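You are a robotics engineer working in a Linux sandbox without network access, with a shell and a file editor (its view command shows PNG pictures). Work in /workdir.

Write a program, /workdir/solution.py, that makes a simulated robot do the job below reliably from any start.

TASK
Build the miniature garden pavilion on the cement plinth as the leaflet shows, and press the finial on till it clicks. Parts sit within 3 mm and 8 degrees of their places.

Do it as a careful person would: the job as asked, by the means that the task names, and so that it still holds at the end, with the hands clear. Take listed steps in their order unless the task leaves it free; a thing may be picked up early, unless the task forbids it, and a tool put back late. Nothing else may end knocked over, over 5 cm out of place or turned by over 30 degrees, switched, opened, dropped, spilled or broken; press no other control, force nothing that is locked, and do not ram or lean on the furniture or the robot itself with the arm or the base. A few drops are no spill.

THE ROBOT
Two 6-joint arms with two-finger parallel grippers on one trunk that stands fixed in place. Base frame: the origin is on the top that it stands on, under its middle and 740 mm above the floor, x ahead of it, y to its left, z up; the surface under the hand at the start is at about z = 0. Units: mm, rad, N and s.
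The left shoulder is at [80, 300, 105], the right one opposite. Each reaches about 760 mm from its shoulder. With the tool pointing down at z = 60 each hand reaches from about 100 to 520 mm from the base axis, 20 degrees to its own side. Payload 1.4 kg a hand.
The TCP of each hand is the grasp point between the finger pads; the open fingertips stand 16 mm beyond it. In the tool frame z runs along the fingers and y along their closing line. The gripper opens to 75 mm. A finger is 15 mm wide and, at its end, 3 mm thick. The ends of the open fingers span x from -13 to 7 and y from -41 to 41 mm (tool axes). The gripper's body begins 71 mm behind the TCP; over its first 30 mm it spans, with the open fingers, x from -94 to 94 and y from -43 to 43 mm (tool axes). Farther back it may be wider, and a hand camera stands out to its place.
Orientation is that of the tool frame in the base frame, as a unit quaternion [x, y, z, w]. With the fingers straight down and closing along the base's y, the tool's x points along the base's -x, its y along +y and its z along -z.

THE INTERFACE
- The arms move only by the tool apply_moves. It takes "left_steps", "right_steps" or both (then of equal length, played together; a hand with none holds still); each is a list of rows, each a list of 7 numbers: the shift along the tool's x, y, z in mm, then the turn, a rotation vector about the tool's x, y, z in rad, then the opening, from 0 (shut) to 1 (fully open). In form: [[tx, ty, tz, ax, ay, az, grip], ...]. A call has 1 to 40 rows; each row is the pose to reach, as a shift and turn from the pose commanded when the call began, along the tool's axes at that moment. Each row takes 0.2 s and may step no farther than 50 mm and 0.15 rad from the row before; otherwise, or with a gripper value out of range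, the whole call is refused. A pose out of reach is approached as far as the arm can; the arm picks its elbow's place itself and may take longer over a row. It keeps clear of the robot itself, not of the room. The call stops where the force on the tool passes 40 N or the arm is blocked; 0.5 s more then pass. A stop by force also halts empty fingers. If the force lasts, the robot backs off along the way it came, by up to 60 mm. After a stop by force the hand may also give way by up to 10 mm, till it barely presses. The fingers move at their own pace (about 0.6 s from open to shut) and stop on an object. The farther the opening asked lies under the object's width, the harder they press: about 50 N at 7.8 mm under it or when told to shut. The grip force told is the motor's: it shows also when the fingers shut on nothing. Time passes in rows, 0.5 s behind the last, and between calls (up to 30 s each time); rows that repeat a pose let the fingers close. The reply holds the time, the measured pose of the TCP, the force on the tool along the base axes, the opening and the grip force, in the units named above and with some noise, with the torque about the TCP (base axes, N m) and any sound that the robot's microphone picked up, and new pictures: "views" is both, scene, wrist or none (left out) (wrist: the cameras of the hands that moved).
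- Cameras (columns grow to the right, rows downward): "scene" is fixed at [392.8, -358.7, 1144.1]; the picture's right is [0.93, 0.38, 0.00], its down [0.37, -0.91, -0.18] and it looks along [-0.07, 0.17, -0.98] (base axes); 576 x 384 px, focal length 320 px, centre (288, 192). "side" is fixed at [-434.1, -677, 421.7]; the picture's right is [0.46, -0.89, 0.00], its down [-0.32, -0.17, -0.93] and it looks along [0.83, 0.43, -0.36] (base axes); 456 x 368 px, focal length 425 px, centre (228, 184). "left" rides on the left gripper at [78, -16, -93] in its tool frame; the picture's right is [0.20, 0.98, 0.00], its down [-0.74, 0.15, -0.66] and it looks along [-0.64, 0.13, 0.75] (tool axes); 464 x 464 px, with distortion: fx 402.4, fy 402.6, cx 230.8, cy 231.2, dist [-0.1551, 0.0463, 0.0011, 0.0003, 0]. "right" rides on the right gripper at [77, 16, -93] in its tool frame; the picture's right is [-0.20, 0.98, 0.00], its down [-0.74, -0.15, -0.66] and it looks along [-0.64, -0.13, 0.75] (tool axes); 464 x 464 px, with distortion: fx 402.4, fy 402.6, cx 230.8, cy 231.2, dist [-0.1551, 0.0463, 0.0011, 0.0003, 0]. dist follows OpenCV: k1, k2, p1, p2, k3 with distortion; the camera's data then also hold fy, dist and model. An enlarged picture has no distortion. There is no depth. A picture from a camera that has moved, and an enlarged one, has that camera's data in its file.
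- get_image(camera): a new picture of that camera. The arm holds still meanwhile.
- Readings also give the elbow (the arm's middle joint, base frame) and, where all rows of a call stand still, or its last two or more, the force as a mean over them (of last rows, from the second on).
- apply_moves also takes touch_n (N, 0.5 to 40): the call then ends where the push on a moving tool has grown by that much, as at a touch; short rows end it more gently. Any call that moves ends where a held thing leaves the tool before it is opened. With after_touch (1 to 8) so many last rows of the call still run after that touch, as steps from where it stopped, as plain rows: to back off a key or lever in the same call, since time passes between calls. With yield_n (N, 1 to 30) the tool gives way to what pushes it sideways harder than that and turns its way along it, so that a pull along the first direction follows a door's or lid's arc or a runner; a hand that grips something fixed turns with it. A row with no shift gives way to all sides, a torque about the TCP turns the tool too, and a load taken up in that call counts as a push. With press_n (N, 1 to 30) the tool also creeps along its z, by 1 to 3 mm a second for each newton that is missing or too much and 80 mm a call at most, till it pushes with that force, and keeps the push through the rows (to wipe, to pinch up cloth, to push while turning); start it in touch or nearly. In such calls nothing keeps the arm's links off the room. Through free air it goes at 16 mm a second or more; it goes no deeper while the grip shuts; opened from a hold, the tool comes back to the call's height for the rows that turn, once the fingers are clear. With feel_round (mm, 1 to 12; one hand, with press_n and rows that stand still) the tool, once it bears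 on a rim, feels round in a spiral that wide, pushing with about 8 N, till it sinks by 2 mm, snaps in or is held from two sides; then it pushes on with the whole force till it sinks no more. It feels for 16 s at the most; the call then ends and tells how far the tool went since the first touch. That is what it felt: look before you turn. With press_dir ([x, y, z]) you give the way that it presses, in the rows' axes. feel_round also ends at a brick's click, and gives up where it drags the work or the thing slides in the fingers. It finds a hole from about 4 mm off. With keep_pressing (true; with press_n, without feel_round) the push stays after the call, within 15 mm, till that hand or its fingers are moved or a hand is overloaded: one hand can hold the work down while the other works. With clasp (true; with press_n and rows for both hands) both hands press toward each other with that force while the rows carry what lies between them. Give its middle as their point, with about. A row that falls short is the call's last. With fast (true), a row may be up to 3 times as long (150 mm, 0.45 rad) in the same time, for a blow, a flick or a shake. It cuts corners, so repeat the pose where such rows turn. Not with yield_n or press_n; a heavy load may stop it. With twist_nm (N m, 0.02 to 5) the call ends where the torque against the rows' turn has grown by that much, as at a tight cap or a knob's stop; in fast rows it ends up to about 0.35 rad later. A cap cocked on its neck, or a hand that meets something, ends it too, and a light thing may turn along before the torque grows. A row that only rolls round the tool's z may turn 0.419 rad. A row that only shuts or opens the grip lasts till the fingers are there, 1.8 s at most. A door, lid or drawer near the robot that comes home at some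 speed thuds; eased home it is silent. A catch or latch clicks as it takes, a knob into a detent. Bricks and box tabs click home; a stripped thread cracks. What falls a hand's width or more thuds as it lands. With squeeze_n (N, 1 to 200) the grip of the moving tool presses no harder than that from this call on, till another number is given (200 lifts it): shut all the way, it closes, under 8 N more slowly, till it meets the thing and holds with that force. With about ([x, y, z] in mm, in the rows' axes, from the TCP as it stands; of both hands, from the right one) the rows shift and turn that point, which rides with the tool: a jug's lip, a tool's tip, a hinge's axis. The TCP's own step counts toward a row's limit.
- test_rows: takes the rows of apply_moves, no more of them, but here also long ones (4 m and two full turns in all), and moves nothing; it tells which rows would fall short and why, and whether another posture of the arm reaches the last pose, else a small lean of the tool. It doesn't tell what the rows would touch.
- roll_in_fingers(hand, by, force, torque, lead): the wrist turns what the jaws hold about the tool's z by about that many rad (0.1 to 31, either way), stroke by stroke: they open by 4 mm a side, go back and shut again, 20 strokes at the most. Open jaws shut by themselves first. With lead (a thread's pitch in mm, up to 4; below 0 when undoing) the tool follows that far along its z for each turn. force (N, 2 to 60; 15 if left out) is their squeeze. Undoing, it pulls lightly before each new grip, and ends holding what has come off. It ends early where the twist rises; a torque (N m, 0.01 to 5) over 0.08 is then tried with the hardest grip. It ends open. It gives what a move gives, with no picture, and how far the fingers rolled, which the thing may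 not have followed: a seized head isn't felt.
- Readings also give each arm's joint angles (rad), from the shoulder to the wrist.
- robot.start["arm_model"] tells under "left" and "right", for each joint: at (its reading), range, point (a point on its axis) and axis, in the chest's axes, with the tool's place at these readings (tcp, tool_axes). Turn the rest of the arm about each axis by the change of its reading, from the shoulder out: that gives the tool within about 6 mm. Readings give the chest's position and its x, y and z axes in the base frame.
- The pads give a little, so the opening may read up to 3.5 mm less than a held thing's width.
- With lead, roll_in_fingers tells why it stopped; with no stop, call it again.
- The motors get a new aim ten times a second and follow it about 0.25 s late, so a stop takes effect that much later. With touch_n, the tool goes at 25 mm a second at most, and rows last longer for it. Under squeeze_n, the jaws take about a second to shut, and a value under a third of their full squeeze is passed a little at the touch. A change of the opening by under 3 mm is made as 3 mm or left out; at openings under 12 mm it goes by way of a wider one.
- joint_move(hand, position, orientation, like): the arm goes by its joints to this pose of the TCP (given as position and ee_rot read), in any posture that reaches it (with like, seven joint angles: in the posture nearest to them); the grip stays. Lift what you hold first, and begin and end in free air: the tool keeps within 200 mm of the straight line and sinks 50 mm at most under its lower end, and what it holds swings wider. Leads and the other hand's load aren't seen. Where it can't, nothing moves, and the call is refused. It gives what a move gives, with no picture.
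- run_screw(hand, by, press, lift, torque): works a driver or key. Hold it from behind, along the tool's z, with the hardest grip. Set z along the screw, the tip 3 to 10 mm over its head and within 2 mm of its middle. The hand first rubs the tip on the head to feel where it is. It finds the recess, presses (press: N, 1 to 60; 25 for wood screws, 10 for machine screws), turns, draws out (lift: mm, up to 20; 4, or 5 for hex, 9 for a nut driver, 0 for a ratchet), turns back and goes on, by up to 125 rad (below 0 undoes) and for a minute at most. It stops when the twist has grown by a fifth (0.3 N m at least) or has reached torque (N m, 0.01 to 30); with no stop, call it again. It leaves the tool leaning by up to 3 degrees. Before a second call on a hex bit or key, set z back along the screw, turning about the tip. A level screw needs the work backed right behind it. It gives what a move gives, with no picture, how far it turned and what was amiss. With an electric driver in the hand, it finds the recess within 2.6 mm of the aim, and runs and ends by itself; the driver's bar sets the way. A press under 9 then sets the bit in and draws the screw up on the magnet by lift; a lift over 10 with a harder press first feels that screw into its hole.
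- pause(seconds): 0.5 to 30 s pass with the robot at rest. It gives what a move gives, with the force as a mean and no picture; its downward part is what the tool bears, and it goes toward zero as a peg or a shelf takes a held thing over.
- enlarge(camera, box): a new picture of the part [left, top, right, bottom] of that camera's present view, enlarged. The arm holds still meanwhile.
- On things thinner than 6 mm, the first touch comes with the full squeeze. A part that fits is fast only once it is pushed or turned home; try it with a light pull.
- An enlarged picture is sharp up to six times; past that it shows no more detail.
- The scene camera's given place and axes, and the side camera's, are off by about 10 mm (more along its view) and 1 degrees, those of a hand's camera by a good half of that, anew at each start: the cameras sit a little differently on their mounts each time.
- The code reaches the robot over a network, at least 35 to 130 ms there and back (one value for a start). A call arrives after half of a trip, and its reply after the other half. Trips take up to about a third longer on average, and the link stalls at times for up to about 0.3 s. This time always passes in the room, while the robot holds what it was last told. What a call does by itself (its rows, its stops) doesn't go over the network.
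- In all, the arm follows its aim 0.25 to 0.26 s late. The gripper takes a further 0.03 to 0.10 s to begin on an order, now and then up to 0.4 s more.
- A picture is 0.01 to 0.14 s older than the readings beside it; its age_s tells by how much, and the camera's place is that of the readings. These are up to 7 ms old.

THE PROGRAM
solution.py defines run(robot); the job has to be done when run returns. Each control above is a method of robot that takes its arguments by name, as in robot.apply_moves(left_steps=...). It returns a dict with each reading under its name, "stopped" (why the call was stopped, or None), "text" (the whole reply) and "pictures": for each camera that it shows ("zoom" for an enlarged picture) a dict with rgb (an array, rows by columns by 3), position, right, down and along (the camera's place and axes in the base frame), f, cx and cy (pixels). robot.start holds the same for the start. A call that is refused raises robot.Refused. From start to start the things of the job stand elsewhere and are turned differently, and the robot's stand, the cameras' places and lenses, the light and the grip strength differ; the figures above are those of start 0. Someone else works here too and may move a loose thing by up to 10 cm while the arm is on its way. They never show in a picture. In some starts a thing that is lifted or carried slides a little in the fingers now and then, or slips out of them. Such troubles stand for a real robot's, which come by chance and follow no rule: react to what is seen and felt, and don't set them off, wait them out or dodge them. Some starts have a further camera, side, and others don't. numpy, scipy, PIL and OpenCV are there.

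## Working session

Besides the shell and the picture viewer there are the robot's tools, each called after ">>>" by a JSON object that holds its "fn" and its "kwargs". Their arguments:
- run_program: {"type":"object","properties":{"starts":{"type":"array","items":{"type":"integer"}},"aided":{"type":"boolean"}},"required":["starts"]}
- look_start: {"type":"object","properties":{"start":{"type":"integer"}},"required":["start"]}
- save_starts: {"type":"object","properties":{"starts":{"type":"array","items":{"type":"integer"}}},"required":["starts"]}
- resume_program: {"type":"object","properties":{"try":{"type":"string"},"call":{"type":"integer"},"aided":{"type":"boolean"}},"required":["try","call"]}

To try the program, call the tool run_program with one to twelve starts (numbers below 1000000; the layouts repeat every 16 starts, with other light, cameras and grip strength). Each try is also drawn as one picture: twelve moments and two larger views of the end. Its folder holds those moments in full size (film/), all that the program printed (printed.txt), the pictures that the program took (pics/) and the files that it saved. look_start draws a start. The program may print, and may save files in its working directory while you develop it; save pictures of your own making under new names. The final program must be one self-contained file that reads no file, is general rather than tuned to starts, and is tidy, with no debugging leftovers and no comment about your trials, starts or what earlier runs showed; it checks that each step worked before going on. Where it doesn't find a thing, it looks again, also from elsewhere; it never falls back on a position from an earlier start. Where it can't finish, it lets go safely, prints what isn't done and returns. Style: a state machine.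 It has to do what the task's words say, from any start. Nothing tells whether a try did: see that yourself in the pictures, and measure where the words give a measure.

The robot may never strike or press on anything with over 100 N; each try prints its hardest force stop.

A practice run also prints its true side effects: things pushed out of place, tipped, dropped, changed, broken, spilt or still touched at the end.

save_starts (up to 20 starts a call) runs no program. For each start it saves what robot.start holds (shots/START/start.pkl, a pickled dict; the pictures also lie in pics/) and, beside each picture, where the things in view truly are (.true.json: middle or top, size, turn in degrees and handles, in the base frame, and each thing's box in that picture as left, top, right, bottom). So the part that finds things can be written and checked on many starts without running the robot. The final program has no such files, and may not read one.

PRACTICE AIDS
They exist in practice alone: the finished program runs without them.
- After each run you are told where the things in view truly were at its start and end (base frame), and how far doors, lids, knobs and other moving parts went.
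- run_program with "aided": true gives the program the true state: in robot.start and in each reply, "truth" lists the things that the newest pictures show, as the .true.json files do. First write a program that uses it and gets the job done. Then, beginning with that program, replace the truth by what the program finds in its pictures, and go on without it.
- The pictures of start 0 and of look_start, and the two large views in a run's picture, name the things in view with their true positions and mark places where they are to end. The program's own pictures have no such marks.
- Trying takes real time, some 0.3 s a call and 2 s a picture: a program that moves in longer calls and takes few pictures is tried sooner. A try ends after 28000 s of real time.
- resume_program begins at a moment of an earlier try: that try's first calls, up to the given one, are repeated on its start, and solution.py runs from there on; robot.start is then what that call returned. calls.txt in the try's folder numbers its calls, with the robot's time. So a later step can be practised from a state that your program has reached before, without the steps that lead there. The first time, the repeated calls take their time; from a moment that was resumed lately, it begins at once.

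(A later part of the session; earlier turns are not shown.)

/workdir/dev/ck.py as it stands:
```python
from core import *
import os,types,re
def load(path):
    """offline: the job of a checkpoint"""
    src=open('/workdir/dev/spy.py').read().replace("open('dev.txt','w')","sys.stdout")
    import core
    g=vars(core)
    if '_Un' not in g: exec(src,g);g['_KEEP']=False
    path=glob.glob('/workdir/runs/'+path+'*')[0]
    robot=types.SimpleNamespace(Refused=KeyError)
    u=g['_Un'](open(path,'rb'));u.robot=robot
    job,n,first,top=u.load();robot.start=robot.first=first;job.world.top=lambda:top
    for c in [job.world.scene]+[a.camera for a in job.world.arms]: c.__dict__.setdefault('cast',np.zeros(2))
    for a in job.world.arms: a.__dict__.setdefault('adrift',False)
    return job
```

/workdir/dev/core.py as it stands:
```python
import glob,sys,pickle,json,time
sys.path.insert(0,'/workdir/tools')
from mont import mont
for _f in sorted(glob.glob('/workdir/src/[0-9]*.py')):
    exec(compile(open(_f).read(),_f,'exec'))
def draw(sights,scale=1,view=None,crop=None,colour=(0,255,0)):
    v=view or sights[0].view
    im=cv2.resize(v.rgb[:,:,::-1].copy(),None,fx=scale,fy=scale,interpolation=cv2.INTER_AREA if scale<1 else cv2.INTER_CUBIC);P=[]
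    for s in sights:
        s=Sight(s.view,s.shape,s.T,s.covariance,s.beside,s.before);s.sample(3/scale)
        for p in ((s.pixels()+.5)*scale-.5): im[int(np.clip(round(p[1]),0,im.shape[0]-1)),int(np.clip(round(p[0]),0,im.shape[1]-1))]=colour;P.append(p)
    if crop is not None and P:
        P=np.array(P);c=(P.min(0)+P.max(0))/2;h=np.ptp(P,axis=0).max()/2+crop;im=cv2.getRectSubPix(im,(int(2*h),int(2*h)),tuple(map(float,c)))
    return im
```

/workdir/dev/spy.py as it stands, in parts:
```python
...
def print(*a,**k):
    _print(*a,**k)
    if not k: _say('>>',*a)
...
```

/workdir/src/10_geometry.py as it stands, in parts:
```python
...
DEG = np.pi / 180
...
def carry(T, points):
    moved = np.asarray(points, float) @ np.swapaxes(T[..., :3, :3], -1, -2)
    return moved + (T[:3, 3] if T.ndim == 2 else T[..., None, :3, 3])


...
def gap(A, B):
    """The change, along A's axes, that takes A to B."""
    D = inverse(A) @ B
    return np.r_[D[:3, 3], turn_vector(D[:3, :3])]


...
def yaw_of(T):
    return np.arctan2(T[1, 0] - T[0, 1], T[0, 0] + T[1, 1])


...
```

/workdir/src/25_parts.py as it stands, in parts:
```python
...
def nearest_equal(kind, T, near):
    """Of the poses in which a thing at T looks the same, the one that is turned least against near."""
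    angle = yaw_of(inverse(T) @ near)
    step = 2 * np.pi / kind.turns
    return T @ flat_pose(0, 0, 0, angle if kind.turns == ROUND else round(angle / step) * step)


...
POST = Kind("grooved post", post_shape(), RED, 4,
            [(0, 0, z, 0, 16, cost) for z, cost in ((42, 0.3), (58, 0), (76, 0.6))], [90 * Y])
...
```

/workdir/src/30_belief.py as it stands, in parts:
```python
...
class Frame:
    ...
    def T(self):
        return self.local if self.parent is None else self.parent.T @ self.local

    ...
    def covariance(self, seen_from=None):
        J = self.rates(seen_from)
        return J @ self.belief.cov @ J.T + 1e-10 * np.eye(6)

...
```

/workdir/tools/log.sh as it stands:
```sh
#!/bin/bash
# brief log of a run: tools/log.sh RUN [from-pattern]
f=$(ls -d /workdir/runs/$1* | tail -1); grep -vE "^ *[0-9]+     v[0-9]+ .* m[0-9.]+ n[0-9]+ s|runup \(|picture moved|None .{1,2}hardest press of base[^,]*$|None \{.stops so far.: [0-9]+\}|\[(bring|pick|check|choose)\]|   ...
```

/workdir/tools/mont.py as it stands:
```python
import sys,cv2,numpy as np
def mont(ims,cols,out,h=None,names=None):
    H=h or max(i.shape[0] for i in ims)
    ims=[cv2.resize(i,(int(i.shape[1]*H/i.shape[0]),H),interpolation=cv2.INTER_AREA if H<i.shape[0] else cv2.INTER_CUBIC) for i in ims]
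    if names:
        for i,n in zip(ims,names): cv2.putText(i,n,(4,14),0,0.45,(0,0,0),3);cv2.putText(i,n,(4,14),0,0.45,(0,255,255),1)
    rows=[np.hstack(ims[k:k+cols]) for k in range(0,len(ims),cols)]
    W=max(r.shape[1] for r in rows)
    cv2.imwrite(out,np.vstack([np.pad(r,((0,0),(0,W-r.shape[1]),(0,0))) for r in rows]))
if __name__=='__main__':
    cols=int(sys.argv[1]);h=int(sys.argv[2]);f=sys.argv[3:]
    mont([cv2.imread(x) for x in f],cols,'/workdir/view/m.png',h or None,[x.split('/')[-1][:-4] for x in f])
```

```bash
cd /workdir; python3 tools/mont.py 4 400 runs/036_start67/v0{01,12,20,21,22,23,24,29}.jpg 2>&1 | tail -1; ls runs/036_start67/v0[0-3]*.jpg | tr '\n' ' ' | sed 's|runs/036_start67/||g'; grep -nE "v(1[0-9]|2[0-9]|3[01]) |^ *[0-9]+ \[" runs/036_start67/dev.txt | sed 's|  *| |g' | cut -c1-120 | sed -n 30,110p
```

```text
AttributeError: 'NoneType' object has no attribute 'shape'
v003.jpg v004.jpg v006.jpg v007.jpg v009.jpg v010.jpg v011.jpg v012.jpg v013.jpg v014.jpg v015.jpg v016.jpg v017.jpg v018.jpg v019.jpg v020.jpg v021.jpg v022.jpg v023.jpg v024.jpg v025.jpg v026.jpg v027.jpg v028.jpg v029.jpg v030.jpg v031.jpg v032.jpg v033.jpg v034.jpg v035.jpg v036.jpg v037.jpg v038.jpg 60: 46 v18 step block m0.84 n134 s3 (-0.4 1.7 -0.4 -0.1 0.1 0.1)
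61: 46 v18 step block m0.88 n135 s1 (-0.8 0.5 0.7 -0.6 0.1 -0.3)
63: 47 v19 step block m0.87 n120 s1 (0.2 0.5 -0.1 -0.1 0.0 0.0)
64: 48 v20 step block m0.91 n105 s2 (-0.7 -0.3 0.2 -0.0 -0.0 -0.0)
66: 50 v21 step block m0.90 n103 s3 (0.8 0.0 -0.1 0.0 0.0 -0.0)
70: 52 v22 step block m0.86 n86 s1 (-0.0 0.3 -0.1 0.6 0.1 0.1)
71: 52 [set_down] t=84 call=52
73: 57 v23 step block m0.95 n86 s0 (0.0 0.1 0.0 0.2 0.0 -0.0)
76: 62 v24 step block m0.52 n117 s8 (-0.9 -12.8 0.5 -0.1 0.0 -0.5)
77: 62 [choose] t=100 call=60
78: 63 [calibrate] t=100 call=60
80: 69 v25 fingers m0.87 n203 s7 (-5.9 5.3 5.5 -0.4 -0.4 0.0)
81: 69 v25 parts holder m0.92 n170 s4 (-7.1 -0.6 3.4 -2.9 2.7 -3.1)
82: 69 v25 plinth None m0.15 n225 (0.03 1.00)
83: 69 v25 beam frame m0.92 n151 s0 (0.1 -0.2 0.1 0.0 -0.0 -0.0)
84: 74 v26 fingers m0.91 n203 s1 (-0.1 0.0 0.1 -0.0 -0.1 -0.1)
85: 74 v26 parts holder m0.94 n142 s3 (7.9 -2.3 -2.2 -0.0 -0.1 -0.1)
86: 75 v26 plinth None m0.18 n22 (0.00 0.00)
87: 75 v26 beam frame m0.73 n60 s7 (-0.2 0.8 -3.2 0.3 0.7 0.1)
88: 80 v27 fingers m0.85 n202 s0 (-0.0 0.0 0.0 0.0 -0.0 -0.0)
89: 80 v27 parts holder m0.95 n189 s1 (0.4 -0.9 -0.2 -0.1 -0.2 0.2)
90: 80 v27 beam frame m0.94 n100 s1 (0.2 0.2 0.7 -0.0 -0.3 0.1)
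91: 84 v28 fingers m0.90 n202 s0 (-0.0 0.0 0.0 -0.0 -0.0 -0.0)
92: 84 v28 parts holder m0.94 n204 s2 (-0.6 -0.3 -0.6 -0.2 -0.1 0.2)
94: 87 v29 fingers m0.89 n193 s0 (0.0 -0.0 -0.0 -0.0 -0.0 -0.0)
95: 87 v29 plinth False m0.22 n428 (0.74 0.62)
96: 87 v29 beam frame m0.93 n121 s5 (3.8 -1.4 1.2 -0.2 -0.2 -0.1)
97: 87 v29 large roof m0.78 n18 s1 (0.0 -0.2 2.4 -0.3 0.1 0.0)
98: 90 v30 fingers m0.91 n192 s0 (0.0 -0.0 0.0 -0.0 -0.0 -0.0)
99: 90 v30 plinth False m0.18 n413 (0.74 0.67)
100: 90 v30 parts holder m0.99 n37 s0 (-0.0 -0.2 -0.0 -0.0 0.0 0.1)
101: 90 v30 beam frame m0.93 n158 s2 (1.8 0.1 -0.5 -0.1 -0.0 0.1)
102: 92 v31 fingers m0.92 n192 s0 (0.0 -0.0 0.0 -0.0 -0.0 -0.0)
103: 92 v31 plinth False m0.12 n459 (0.80 0.59)
104: 92 v31 parts holder m0.97 n74 s2 (0.9 0.8 -0.0 0.1 -0.1 -0.0)
105: 92 v31 beam frame m0.95 n99 s0 (0.1 0.2 0.1 -0.0 -0.0 0.1)
107: 92 [choose] t=178 call=81
109: 93 [pick] t=178 call=81
115: 96 [choose] t=184 call=84
117: 96 [pick] t=184 call=84
122: 104 [choose] t=203 call=89
124: 104 [pick] t=203 call=89
129: 112 [choose] t=223 call=94
131: 113 [pick] t=223 call=94
136: 120 [choose] t=242 call=99
138: 121 [pick] t=242 call=99
143: 129 [choose] t=261 call=104
145: 129 [pick] t=261 call=104
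150: 136 [choose] t=280 call=109
152: 137 [pick] t=280 call=109
157: 144 [recover] t=299 call=114
158: 146 [survey] t=304 call=116
173: 161 [choose] t=318 call=132
175: 162 [pick] t=318 call=132
195: 177 [bring] t=360 call=150
241: 208 [check] t=400 call=180
248: 209 [choose] t=400 call=182
250: 215 [pick] t=400 call=200
266: 230 [bring] t=440 call=218
300: 255 [check] t=476 call=241
307: 256 [choose] t=476 call=243
309: 259 [pick] t=476 call=243
321: 268 [bring] t=502 call=257
365: 306 [check] t=558 call=290
372: 307 [choose] t=558 call=292
374: 309 [pick] t=558 call=298
376: 310 [recover] t=558 call=298
377: 311 [survey] t=563 call=300
379: 312 [recover] t=563 call=300
380: 312 [survey] t=563 call=300
382: 312 [recover] t=563 call=300
383: 312 [survey] t=563 call=300
385: 313 [recover] t=563 call=300
386: 313 [survey] t=563 call=300
388: 314 [recover] t=563 call=300
389: 314 [survey] t=563 call=300
391: 315 [recover] t=563 call=300
392: 315 [survey] t=563 call=300
394: 316 [recover] t=563 call=300
395: 316 [survey] t=563 call=300
397: 316 [recover] t=563 call=300
```

```bash
cd /workdir; python3 tools/mont.py 4 400 runs/036_start67/v0{18,23,24,29,32,33,38,41}.jpg 2>&1 | tail -1
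```

```text
AttributeError: 'NoneType' object has no attribute 'shape'
```

View /workdir/view/m.png

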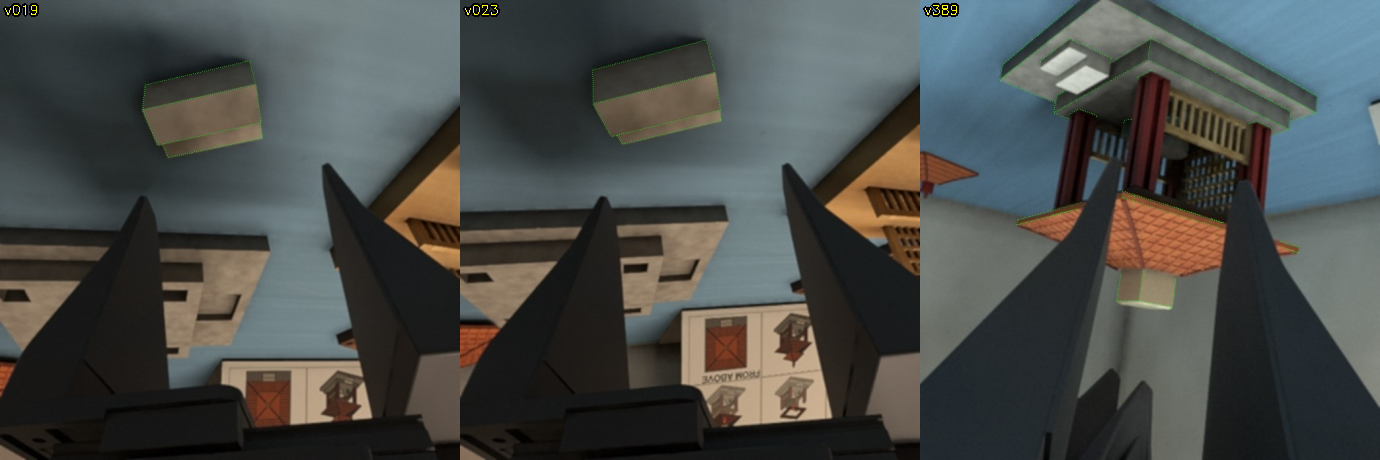

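```bash
cd /workdir; python3 tools/mont.py 4 380 runs/036_start67/v0{18,23,24,29,32,33,38}.jpg runs/036_start67/r042.jpg 2>&1 | tail -1; ls runs/036_start67/?04[0-5].jpg
```

```text
runs/036_start67/r041.jpg
runs/036_start67/r042.jpg
runs/036_start67/r043.jpg
runs/036_start67/r044.jpg
runs/036_start67/r045.jpg
runs/036_start67/v040.jpg
runs/036_start67/v045.jpg
```

View /workdir/view/m.png

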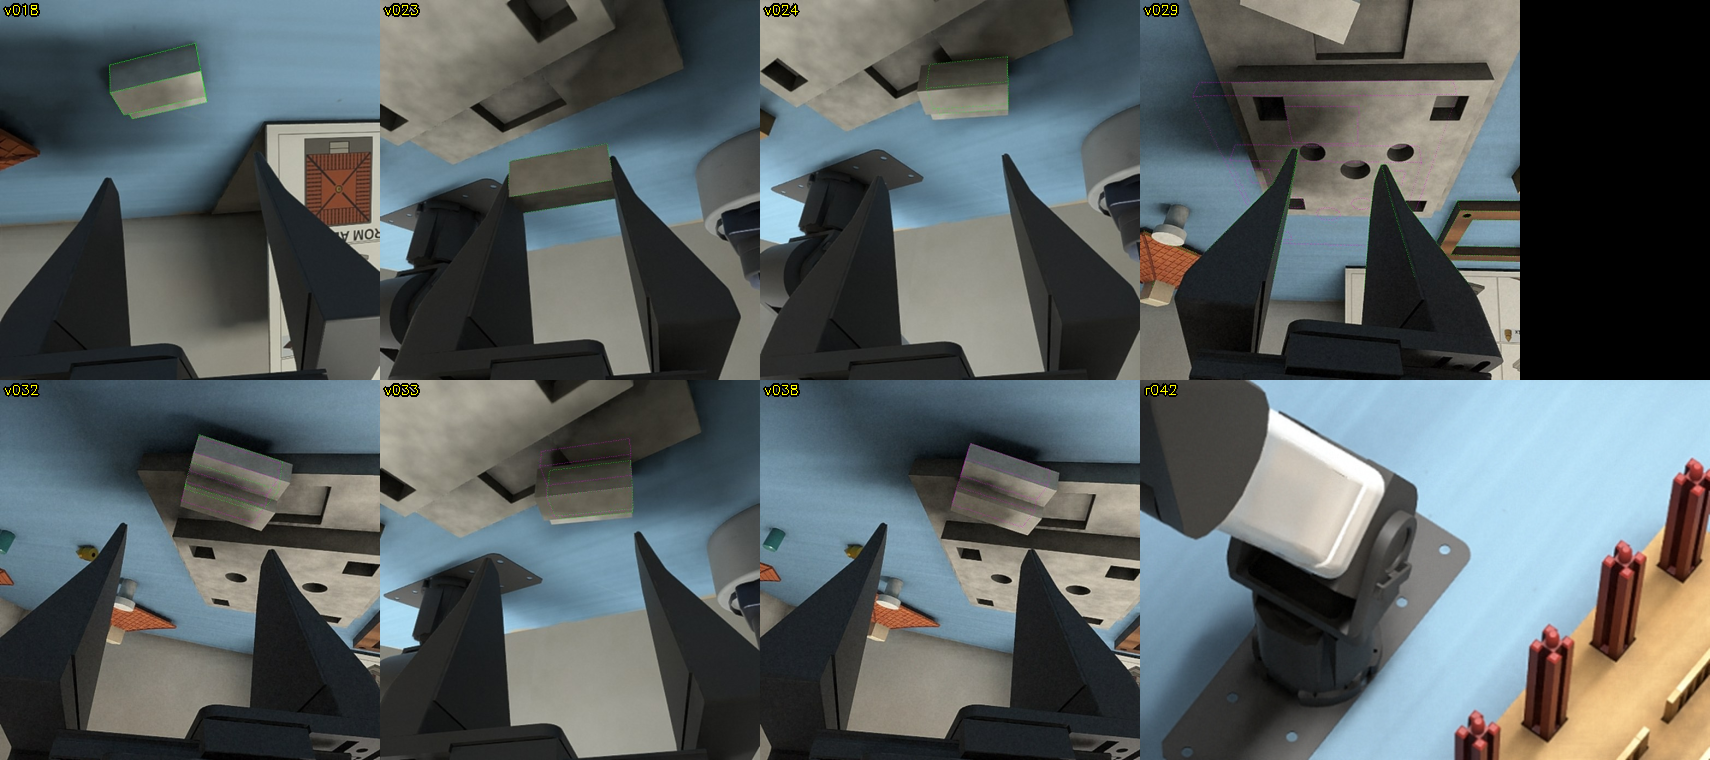

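```bash
cd /workdir; tools/log.sh 036_start65 | grep -vE "lean \(|strive" | cut -c1-150 | awk '/errand lattice/{f=1} f' | head -90; ls runs/036_start65 | grep ck | tail -12 | tr '\n' ' '
```

```text
 449 errand lattice screen left tilt 30 hold (0.0 0.0 58.0) cost 6.9 drop 0 place (0.0 50.0 30.0)
 455 around (0.4 -0.8 0.5 -0.2 0.0 0.2) runups 0
 456 grip 0 2.9
 468 watcher (-77 -285 -15) own (-17 132 75)
 479 hover ->withdraw call=527 (2.1 1.2 8.6 0.8 -1.2 -0.2) F(0.4 -0.2 4.2) runups 3 miss 4.2
 495 hover ->withdraw call=540 (4.5 7.9 -0.4 0.7 -0.7 -4.8) F(-0.5 0.9 1.9) runups 3 miss 4.9
 513 hover ->withdraw call=556 (2.3 2.6 8.7 1.1 -1.2 0.4) F(1.3 0.2 4.5) runups 4 miss 2.6
 527 hover ->withdraw call=569 (3.0 3.9 9.2 1.3 -1.6 1.9) F(0.4 0.2 6.1) runups 3 miss 3.3
 547 hover ->dip call=585 (0.8 -0.4 -0.4 0.2 -0.1 -0.1) F(-0.3 0.6 4.2) runups 4 miss 1.0
 553 dip ->withdraw call=591 (-7.8 -1.1 -22.9 -1.4 12.9 -1.2) F(-0.4 -0.4 7.6) 
 559 v254 lattice screen None m-0.00 n5 (0.00 0.00)
 596 hover ->withdraw call=620 (2.5 2.4 8.6 1.2 -1.1 0.0) F(-0.3 0.1 5.4) runups 8 miss 5.2
 598 >> withdraw: the lattice screen does not go into its place
 598 [recover] t=881 call=622
 599 grip 0 2.9
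 601 [survey] t=885 call=625
 617 v273 finial False m0.44 n33 (1.00 0.70)
 619 find finial True (272.6 -327.0 7.1) yaw -25 lean 97
 620 errand lattice screen left tilt 40 hold (0.0 0.0 58.0) cost 11.0 drop 0 place (0.0 50.0 30.0)
 628 watcher None own (-5 144 47)
 638 hover ->dip call=655 (0.8 0.0 1.2 0.2 -0.1 0.1) F(1.0 2.0 1.1) runups 4 miss 0.8
 643 dip ->sink call=660 (1.0 2.8 -3.3 0.3 3.1 0.0) F(0.0 0.3 8.3) 
 647 sink ->withdraw call=662 (12.7 5.4 0.0 2.5 -2.8 -0.8) F(1.1 -1.2 6.6) 
 670 hover ->withdraw call=679 (4.2 2.4 8.9 1.3 -1.4 -0.1) F(0.7 0.1 4.3) runups 7 miss 2.5
 680 hover ->dip call=688 (0.2 -0.4 1.1 0.1 -0.3 0.2) F(0.0 0.6 1.3) runups 3 miss 0.6
 685 dip ->withdraw call=693 (7.0 7.1 -0.8 1.5 -0.9 -0.0) F(0.5 0.6 8.5) 
 698 hover ->withdraw call=704 (4.2 4.4 9.8 1.6 -1.7 -0.0) F(0.7 0.5 4.2) runups 3 miss 7.1
 713 hover ->dip call=715 (0.1 0.5 1.0 0.3 -0.2 0.1) F(0.4 0.0 4.0) runups 4 miss 0.6
 717 dip ->withdraw call=720 (-2.4 5.0 -3.3 0.7 5.3 0.1) F(0.1 -1.0 11.2) 
 731 hover ->withdraw call=731 (5.2 4.6 10.0 1.6 -1.6 -0.1) F(0.2 0.3 4.5) runups 3 miss 7.6
 733 >> withdraw: the lattice screen does not go into its place
 733 [recover] t=1056 call=733
 734 grip 0 2.9
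 735 [survey] t=1060 call=736
 749 v312 finial False m0.39 n33 (1.00 0.71)
 751 find finial True (272.6 -327.0 7.1) yaw -25 lean 97
 752 errand lattice screen left tilt 60 hold (0.0 0.0 58.0) cost 12.8 drop 15 place (0.0 50.0 30.0)
 763 v316 grooved post None m0.40 n17 (0.05 0.98)
 763 watcher None own (-6 153 15)
 776 hover ->dip call=764 (-0.4 0.0 1.2 0.1 -0.3 0.2) F(0.4 0.8 1.5) runups 4 miss 0.4
 781 dip ->withdraw call=769 (-2.3 2.9 -1.4 0.6 4.1 0.1) F(-0.1 1.2 9.0) 
 804 v328 grooved post None m0.36 n63 (0.12 0.44)
 804 v328 grooved post False m0.38 n85 (0.37 0.91)
 813 hover ->withdraw call=791 (4.4 2.0 11.0 1.2 -1.7 -0.3) F(0.7 1.1 6.4) runups 9 miss 4.6
 835 hover ->withdraw call=807 (3.5 3.4 11.2 1.6 -1.6 -0.0) F(0.2 1.1 4.7) runups 6 miss 6.4
 853 hover ->withdraw call=820 (5.4 4.9 11.2 2.0 -1.9 -0.3) F(0.7 0.4 3.9) runups 5 miss 6.6
 874 hover ->withdraw call=835 (4.2 5.1 11.4 2.0 -1.8 -0.1) F(0.9 -0.2 4.4) runups 6 miss 8.2
 879 hover ->dip call=840 (-0.1 0.0 1.6 -0.1 -0.6 0.4) F(1.5 -0.5 1.0) runups 1 miss 0.4
 884 dip ->withdraw call=845 (7.0 6.0 0.8 1.5 -1.3 -0.3) F(0.8 -0.1 8.3) 
 888 >> withdraw: the lattice screen does not go into its place
 888 [recover] t=1242 call=849
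 890 grip 0 2.9
 891 [survey] t=1246 call=852
 903 v356 finial False m0.42 n33 (1.00 0.71)
 905 find finial True (272.6 -327.0 7.1) yaw -25 lean 97
 907 errand lattice screen left tilt 60 hold (0.0 0.0 58.0) cost 18.8 drop 15 place (0.0 50.0 30.0)
 916 watcher None own (-6 147 1)
 921 hover ->dip call=876 (-0.0 -0.6 3.4 0.1 -0.5 0.2) F(0.2 0.5 1.1) runups 2 miss 0.6
 922 v363 grooved post None m0.22 n18 (0.00 0.00)
 923 dip ->sink call=878 (0.9 1.2 -4.9 -0.0 0.4 0.1) F(-0.1 0.8 1.3) 
 925 sink ->withdraw call=880 (11.7 6.4 -1.6 2.4 -2.9 -0.9) F(0.3 -0.6 4.6) 
 937 hover ->dip call=889 (-0.0 -0.5 4.0 0.4 -0.6 0.0) F(0.5 0.9 2.1) runups 3 miss 0.5
 939 dip ->withdraw call=891 (5.1 4.9 4.4 1.4 -1.3 -0.1) F(-1.3 1.1 4.8) 
 955 hover ->dip call=904 (0.1 0.3 4.3 0.3 -0.5 0.3) F(0.9 0.0 2.9) runups 5 miss 0.6
 958 dip ->withdraw call=906 (4.9 5.0 4.5 1.3 -1.2 0.2) F(-0.8 1.3 4.7) 
 968 hover ->dip call=915 (0.7 0.1 4.3 0.4 -0.7 -0.0) F(-0.2 0.3 2.7) runups 3 miss 0.7
 969 dip ->withdraw call=917 (6.7 5.1 4.1 1.5 -1.4 -0.3) F(-0.4 1.8 4.0) 
 982 hover ->dip call=928 (-0.1 0.5 3.5 0.6 -0.3 0.2) F(-0.2 0.3 2.0) runups 4 miss 0.7
 984 dip ->withdraw call=930 (5.5 5.8 3.5 1.5 -1.1 0.1) F(0.7 0.4 2.9) 
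1000 hover ->dip call=943 (0.9 0.0 4.3 0.6 -0.6 -0.1) F(0.9 0.2 3.4) runups 5 miss 1.0
1002 dip ->withdraw call=945 (5.5 5.7 5.3 1.8 -1.4 -0.2) F(-1.1 0.4 4.5) 
1004 >> withdraw: the lattice screen does not go into its place
1004 [recover] t=1394 call=948
1005 grip 0 2.9
1006 [survey] t=1398 call=951
1020 v396 finial False m0.39 n33 (1.00 0.71)
1022 find finial True (272.6 -327.0 7.1) yaw -25 lean 97
1024 errand lattice screen left tilt 70 hold (0.0 0.0 58.0) cost 18.0 drop 15 place (0.0 50.0 30.0)
1035 watcher None own (-6 147 -6)
1041 hover ->dip call=976 (0.3 0.4 4.3 0.6 -0.4 0.1) F(0.6 0.6 1.9) runups 2 miss 0.7
1043 dip ->withdraw call=978 (4.5 4.7 5.1 1.5 -1.2 0.1) F(-0.1 0.4 3.3) 
1059 hover ->dip call=989 (0.7 0.1 4.6 0.5 -0.5 0.1) F(0.4 1.0 3.6) runups 4 miss 0.8
1061 v409 grooved post None m0.28 n18 (0.00 0.00)
1061 dip ->withdraw call=991 (5.1 4.2 -4.5 0.4 -0.2 -0.0) F(0.1 1.2 3.5) 
1084 hover ->dip call=1008 (0.5 0.7 4.4 0.7 -0.7 0.0) F(1.1 0.4 4.2) runups 7 miss 1.0
1086 v418 grooved post None m0.58 n16 (0.00 0.00)
1086 dip ->withdraw call=1010 (4.7 5.0 5.0 1.4 -1.3 -0.1) F(0.0 1.9 4.7) 
1096 hover ->dip call=1020 (0.4 0.4 4.6 0.5 -0.6 0.3) F(0.6 -0.1 3.1) runups 3 miss 0.9
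1098 dip ->withdraw call=1022 (6.2 5.1 4.7 1.6 -1.4 -0.1) F(0.9 1.4 3.7) 
1113 hover ->dip call=1036 (0.5 0.4 3.8 0.2 -0.5 0.1) F(0.8 0.4 1.7) runups 5 miss 0.8
ck0966_choose.pkl ck1055_recover.pkl ck1058_survey.pkl ck1072_bring.pkl ck1072_choose.pkl ck1174_recover.pkl ck1177_survey.pkl ck1191_bring.pkl ck1191_choose.pkl ck1300_recover.pkl ck1303_put_away.pkl ck1304_report.pkl 
```

```bash
cd /workdir; ls runs/036_start65/film; python3 tools/mont.py 4 380 runs/036_start65/v{224,225,232,233,363,364,365,366}.jpg 2>&1 | tail -1; grep -n "runup" runs/036_start65/dev.txt | awk -F: '$1>0' | sed -n '/ 47[0-9] /,+8p' | head -14 | cut -c1-150
```

```text
00_0s.png
01_47s.png
02_129s.png
03_214s.png
04_351s.png
05_548s.png
06_845s.png
07_1004s.png
08_1194s.png
09_1404s.png
10_1747s.png
11_1936s.png
634: 470      runup (-0.11 -0.55 -0.23 -0.27 0.06 -0.17) (1.5 -0.4 5.6)
645: 474      runup (0.07 -0.58 -0.07 -0.64 0.02 -0.03) (0.6 -1.9 5.4)
656: 478      runup (-0.04 -0.50 -0.34 -0.01 -0.11 -0.14) (0.2 -0.3 5.6)
667: 479   hover ->withdraw call=527 (2.1 1.2 8.6 0.8 -1.2 -0.2) F(0.4 -0.2 4.2) runups 3 miss 4.2
678: 485      runup (-0.00 -0.35 -0.61 0.13 0.20 0.30) (0.6 -0.4 5.7)
689: 489      runup (-0.08 -0.60 -0.16 -0.73 -0.10 0.00) (1.6 -2.1 6.2)
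700: 493      runup (-0.07 0.05 -0.49 -0.78 0.07 -0.27) (3.3 -3.6 3.2)
712: 495   hover ->withdraw call=540 (4.5 7.9 -0.4 0.7 -0.7 -4.8) F(-0.5 0.9 1.9) runups 3 miss 4.9
724: 500      runup (-0.07 0.21 0.11 0.25 0.04 -0.27) (0.3 1.2 -2.4)
```

View /workdir/view/m.png

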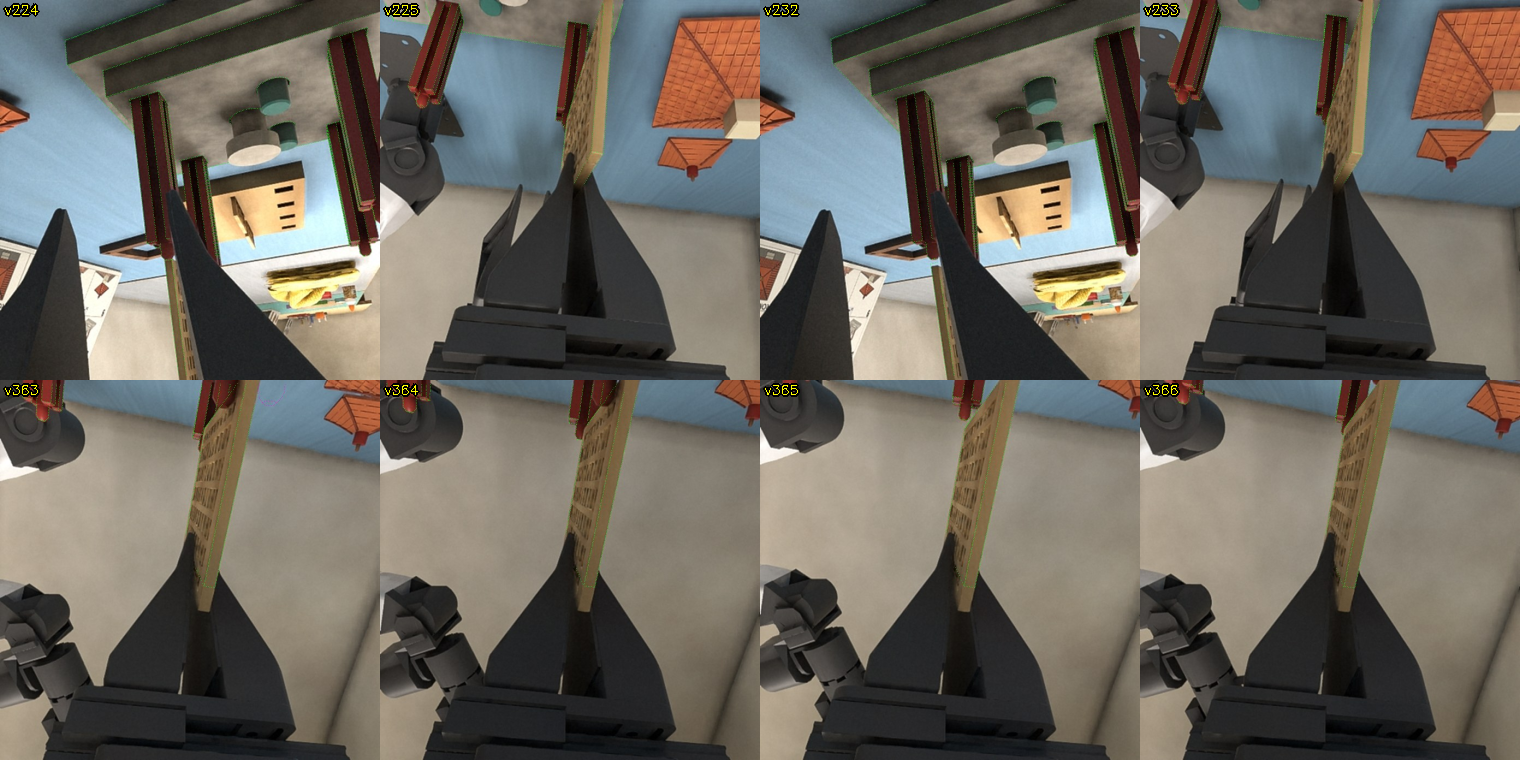

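```bash
cd /workdir; python3 - <<'E'
from PIL import Image
im=Image.open('runs/036_start65/film/09_1404s.png');print(im.size)
im=Image.open('runs/036_start65/film.png');print(im.size)
E
python3 tools/mont.py 2 560 runs/036_start65/film/{06_845s,09_1404s,10_1747s,11_1936s}.png
```

```text
(640, 400)
(1280, 1000)
```

View /workdir/view/m.png

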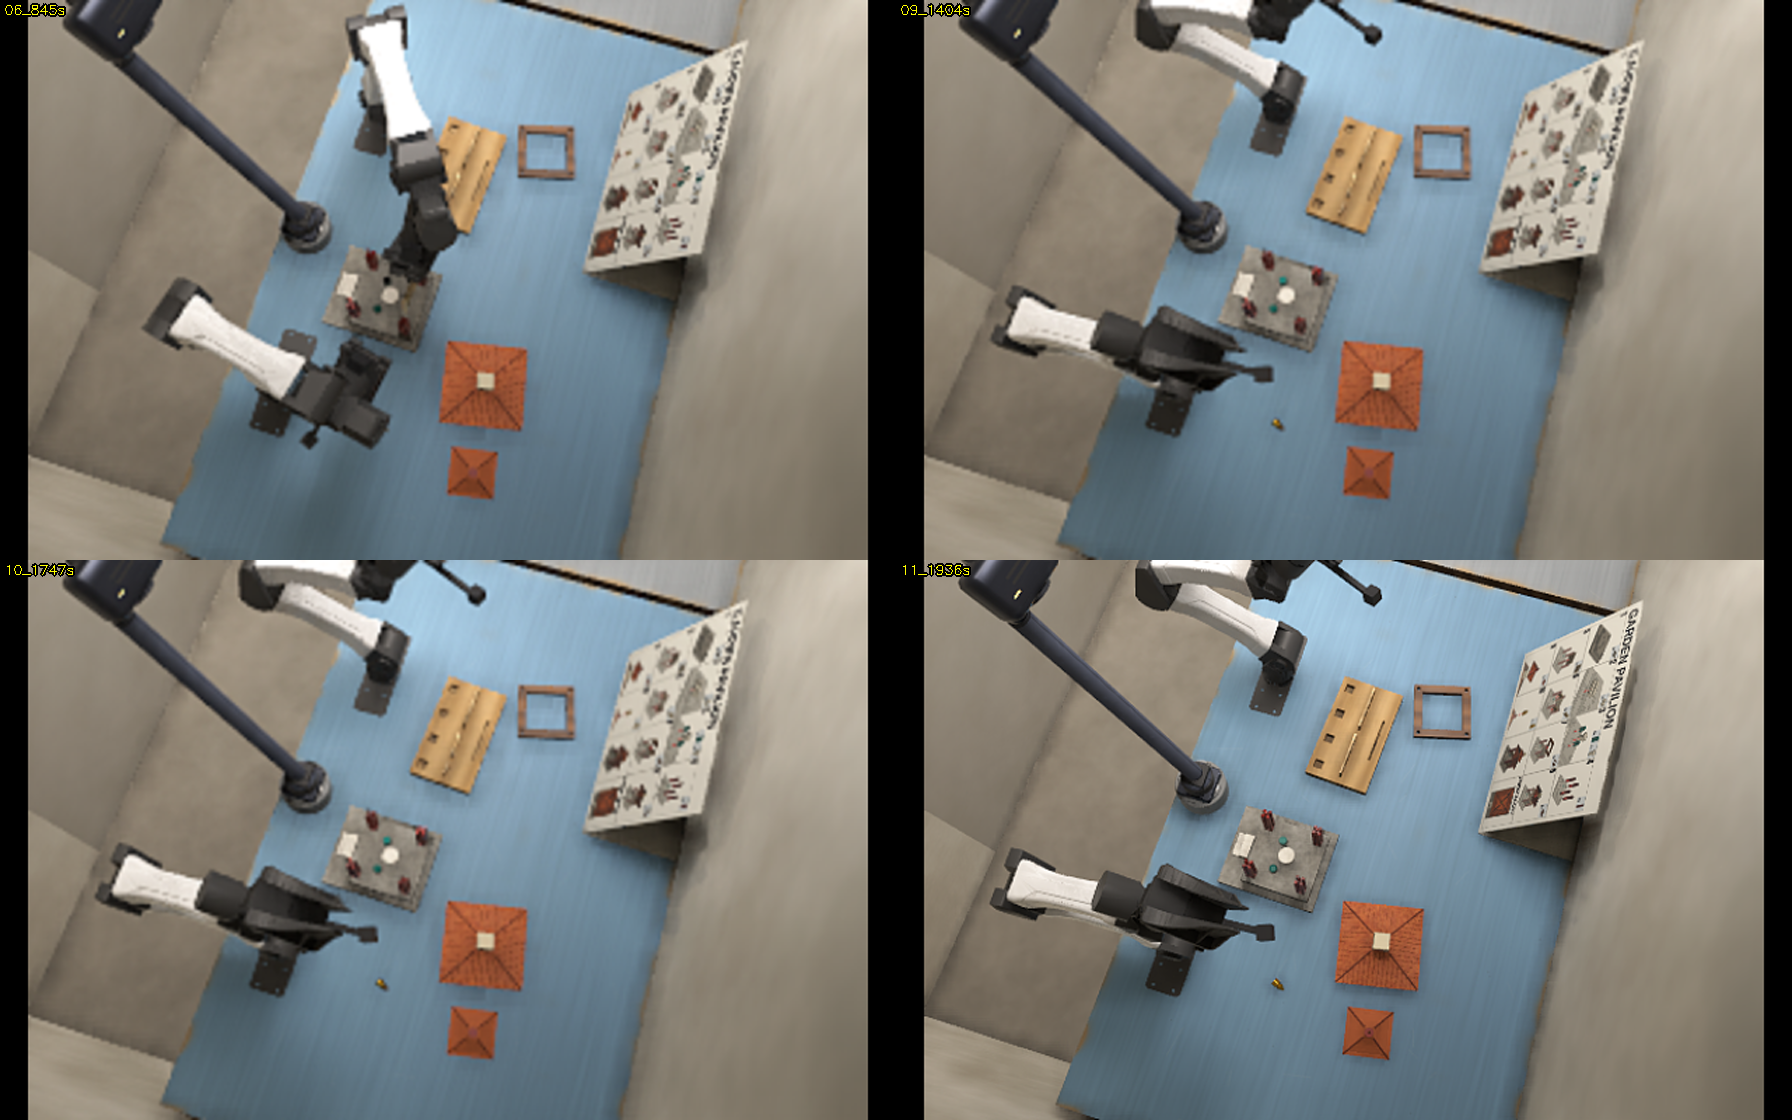

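```bash
cd /workdir/dev; ls ../runs/036_start65 | grep ck | sed -n '40,75p' | tr '\n' ' '; cat > t_65.py <<'E'
from ck import *
np.set_printoptions(precision=1,suppress=True,linewidth=150)
import sys
for c in sys.argv[1:]:
    j=load('036_start65/'+c);w=j.world
    print(c,'plinth',w.plinth.middle,yaw_of(w.plinth.T)/DEG)
    for p in w.parts:
        if p.kind is POST:
            d=gap(nearest_equal(POST,p.place.T,p.local),p.local);print('  post',p.place.T[:3,3],'foot',p.local[:3,3]-p.place.T[:3,3],'top',carry(p.local,[(0,0,95)])[0]-carry(p.place.T,[(0,0,95)])[0], np.sqrt(np.diag(p.covariance(w.plinth)))[:3])
E
python3 t_65.py ck0622 ck0733 ck1300; sed -n 625,668p ../runs/036_start65/dev.txt | sed 's|  *| |g' | cut -c1-130
```

```text
ck0446_check.pkl ck0448_choose.pkl ck0455_pick.pkl ck0467_bring.pkl ck0496_check.pkl ck0498_choose.pkl ck0498_pick.pkl ck0510_bring.pkl ck0622_recover.pkl ck0625_survey.pkl ck0641_bring.pkl ck0641_choose.pkl ck0733_recover.pkl ck0736_survey.pkl ck0750_bring.pkl ck0750_choose.pkl ck0849_recover.pkl ck0852_survey.pkl ck0866_bring.pkl ck0866_choose.pkl ck0948_recover.pkl ck0951_survey.pkl ck0966_bring.pkl ck0966_choose.pkl ck1055_recover.pkl ck1058_survey.pkl ck1072_bring.pkl ck1072_choose.pkl ck1174_recover.pkl ck1177_survey.pkl ck1191_bring.pkl ck1191_choose.pkl ck1300_recover.pkl ck1303_put_away.pkl ck1304_report.pkl ck0622 plinth [196.5 -93.3  15. ] -91.72978701444501
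  post [-50. -50.  18.] foot [-0.   0.4 -0. ] top [ 0.3  0.3 -0. ] [0.3 0.1 0.1]
  post [-50.  50.  18.] foot [-8.5  1.7 -0. ] top [-9.   9.3 -0.3] [2.6 0.6 3.7]
  post [50. 50. 18.] foot [ 0.  -0.   0.2] top [-0.4 -0.   0.2] [0.2 0.1 0.1]
  post [ 50. -50.  18.] foot [-0.1  0.7 -0.1] top [-0.5  0.4 -0.1] [0.4 0.1 0.2]
ck0733 plinth [196.7 -93.2  15. ] -91.76135490713011
  post [-50. -50.  18.] foot [-0.   0.3 -0. ] top [ 0.3  0.3 -0. ] [0.3 0.1 0.1]
  post [-50.  50.  18.] foot [-8.5  1.7 -0. ] top [-9.   9.3 -0.3] [2.6 0.6 3.7]
  post [50. 50. 18.] foot [ 0.2 -0.1  0.2] top [-0.2 -0.1  0.2] [0.2 0.1 0.1]
  post [ 50. -50.  18.] foot [-0.1  0.6  0. ] top [-0.8  0.5  0. ] [0.3 0.1 0.1]
ck1300 plinth [197.  -93.3  14.9] -91.83210218793977
  post [-50. -50.  18.] foot [-0.   0.3  0. ] top [0.2 0.3 0. ] [0.3 0.1 0.1]
  post [-50.  50.  18.] foot [-8.6  1.8  1.3] top [ 6.9  5.9 -0.1] [2.1 0.5 0.3]
  post [50. 50. 18.] foot [ 0.4 -0.1  0.1] top [-0.1 -0.1  0.1] [0.2 0.1 0.1]
  post [ 50. -50.  18.] foot [0.  0.6 0.3] top [-1.2  0.6  0.3] [0.2 0.1 0.1]
 468 v208 grooved post m0.81 n130 s0 (-0.0 0.1 -0.0 -0.1 0.0 -0.0)
 468 v208 grooved post m0.92 n208 s0 (-0.1 0.1 0.0 -0.0 -0.0 0.0)
 468 v208 grooved post m0.72 n252 s1 (-0.4 0.1 -0.1 0.1 0.1 0.1)
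 468 v208 lattice screen m0.88 n37 s0 (-0.1 -0.1 -0.2 0.0 0.1 0.0)
 468 v209 plinth m0.92 n42 s0 (-0.1 0.0 -0.0 0.0 0.0 0.0)
 468 v209 grooved post m0.76 n133 s1 (-0.1 0.2 -0.0 -0.1 -0.1 0.1)
 468 v209 grooved post m0.85 n113 s1 (0.1 0.1 -0.1 -0.1 0.1 -0.0)
 468 v209 lattice screen m0.86 n130 s0 (0.2 -0.0 -0.1 -0.0 -0.0 0.0)
 468 watcher (-77 -285 -15) own (-17 132 75)
 470 runup (-0.11 -0.55 -0.23 -0.27 0.06 -0.17) (1.5 -0.4 5.6)
 471 v210 plinth m0.75 n344 s0 (0.0 -0.1 -0.0 -0.0 0.0 -0.0)
 471 v210 grooved post m0.71 n168 s0 (0.0 0.1 0.1 0.0 0.0 0.1)
 471 v210 grooved post m0.76 n121 s1 (-0.2 0.2 -0.0 -1.6 -0.4 -0.7)
 471 v210 grooved post m0.90 n212 s0 (-0.1 0.0 -0.1 -0.0 0.0 -0.0)
 471 v210 grooved post m0.80 n248 s0 (-0.1 0.0 -0.1 0.0 0.0 -0.1)
 471 v210 lattice screen m0.90 n60 s1 (-0.2 -0.1 0.3 0.0 -0.1 -0.0)
 472 v211 plinth m0.81 n53 s1 (-0.2 -0.3 -0.2 -0.0 0.0 -0.1)
 472 v211 grooved post m0.81 n151 s1 (0.0 -0.2 -0.0 -0.0 -0.0 0.2)
 472 v211 grooved post m0.91 n155 s0 (-0.2 -0.1 0.1 0.0 -0.0 -0.1)
 472 v211 lattice screen m0.86 n129 s0 (0.2 -0.0 -0.1 0.0 -0.0 0.0)
 474 runup (0.07 -0.58 -0.07 -0.64 0.02 -0.03) (0.6 -1.9 5.4)
 475 v212 plinth m0.74 n341 s1 (0.2 0.3 0.1 -0.0 0.0 -0.0)
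 475 v212 grooved post m0.72 n167 s0 (-0.0 0.1 0.0 0.0 0.0 0.0)
 475 v212 grooved post m0.82 n117 s1 (-0.3 0.4 0.0 -1.3 -0.7 -0.5)
 475 v212 grooved post m0.89 n211 s0 (0.0 0.1 -0.0 -0.0 0.0 -0.0)
 475 v212 grooved post m0.76 n238 s0 (-0.2 0.1 -0.1 0.0 0.0 0.0)
 475 v212 lattice screen m0.89 n59 s1 (-0.3 -0.3 0.2 0.0 -0.0 -0.0)
 476 v213 plinth m0.89 n61 s1 (-0.2 -0.0 -0.1 0.0 0.0 -0.1)
 476 v213 grooved post m0.88 n143 s0 (0.0 -0.0 0.0 -0.0 -0.0 0.2)
 476 v213 grooved post m0.88 n158 s0 (-0.1 -0.1 0.1 0.0 -0.0 -0.0)
 476 v213 lattice screen m0.84 n128 s1 (0.2 -0.0 -0.1 0.0 -0.0 -0.0)
 478 runup (-0.04 -0.50 -0.34 -0.01 -0.11 -0.14) (0.2 -0.3 5.6)
 478 v214 plinth m0.73 n336 s1 (0.2 0.1 0.0 -0.0 0.0 -0.0)
 479 v214 grooved post m0.72 n165 s0 (0.0 0.1 0.0 0.0 0.0 0.0)
 479 v214 grooved post m0.76 n122 s2 (-0.4 -0.1 0.1 0.3 -0.7 -0.0)
 479 v214 grooved post m0.90 n208 s0 (0.0 0.1 -0.0 -0.0 0.0 -0.0)
 479 v214 grooved post m0.76 n229 s0 (-0.1 0.0 -0.1 0.0 0.0 0.0)
 479 v214 lattice screen m0.88 n58 s1 (0.1 0.3 0.0 0.0 -0.0 0.0)
 479 v215 plinth m0.83 n73 s1 (-0.1 -0.2 -0.1 -0.0 0.0 -0.1)
 479 v215 grooved post m0.90 n142 s0 (0.0 -0.1 -0.0 -0.0 -0.0 0.1)
 479 v215 grooved post m0.91 n166 s0 (-0.0 -0.1 0.1 0.0 -0.0 -0.0)
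 479 v215 lattice screen m0.82 n128 s1 (0.2 -0.0 -0.1 0.0 -0.0 -0.0)
 479 hover ->withdraw call=527 (2.1 1.2 8.6 0.8 -1.2 -0.2) F(0.4 -0.2 4.2) runups 3 miss 4.2
 482 v216 plinth m0.75 n341 s1 (0.2 -0.0 0.1 -0.0 0.0 -0.0)
```

```bash
cd /workdir; python3 - <<'E'
import cv2,numpy as np
ims=[]
for n,(x0,y0) in (('224',(150,200)),('232',(150,200)),('225',(200,0)),('233',(200,0))):
    im=cv2.imread(f'runs/036_start65/r{n}.jpg');print(im.shape)
    ims.append(cv2.resize(im[y0:y0+150,x0:x0+130],None,fx=3.4,fy=3.4,interpolation=cv2.INTER_CUBIC))
cv2.imwrite('view/m.png',np.hstack(ims))
E
```

```text
(464, 464, 3)
(464, 464, 3)
(464, 464, 3)
(464, 464, 3)
```

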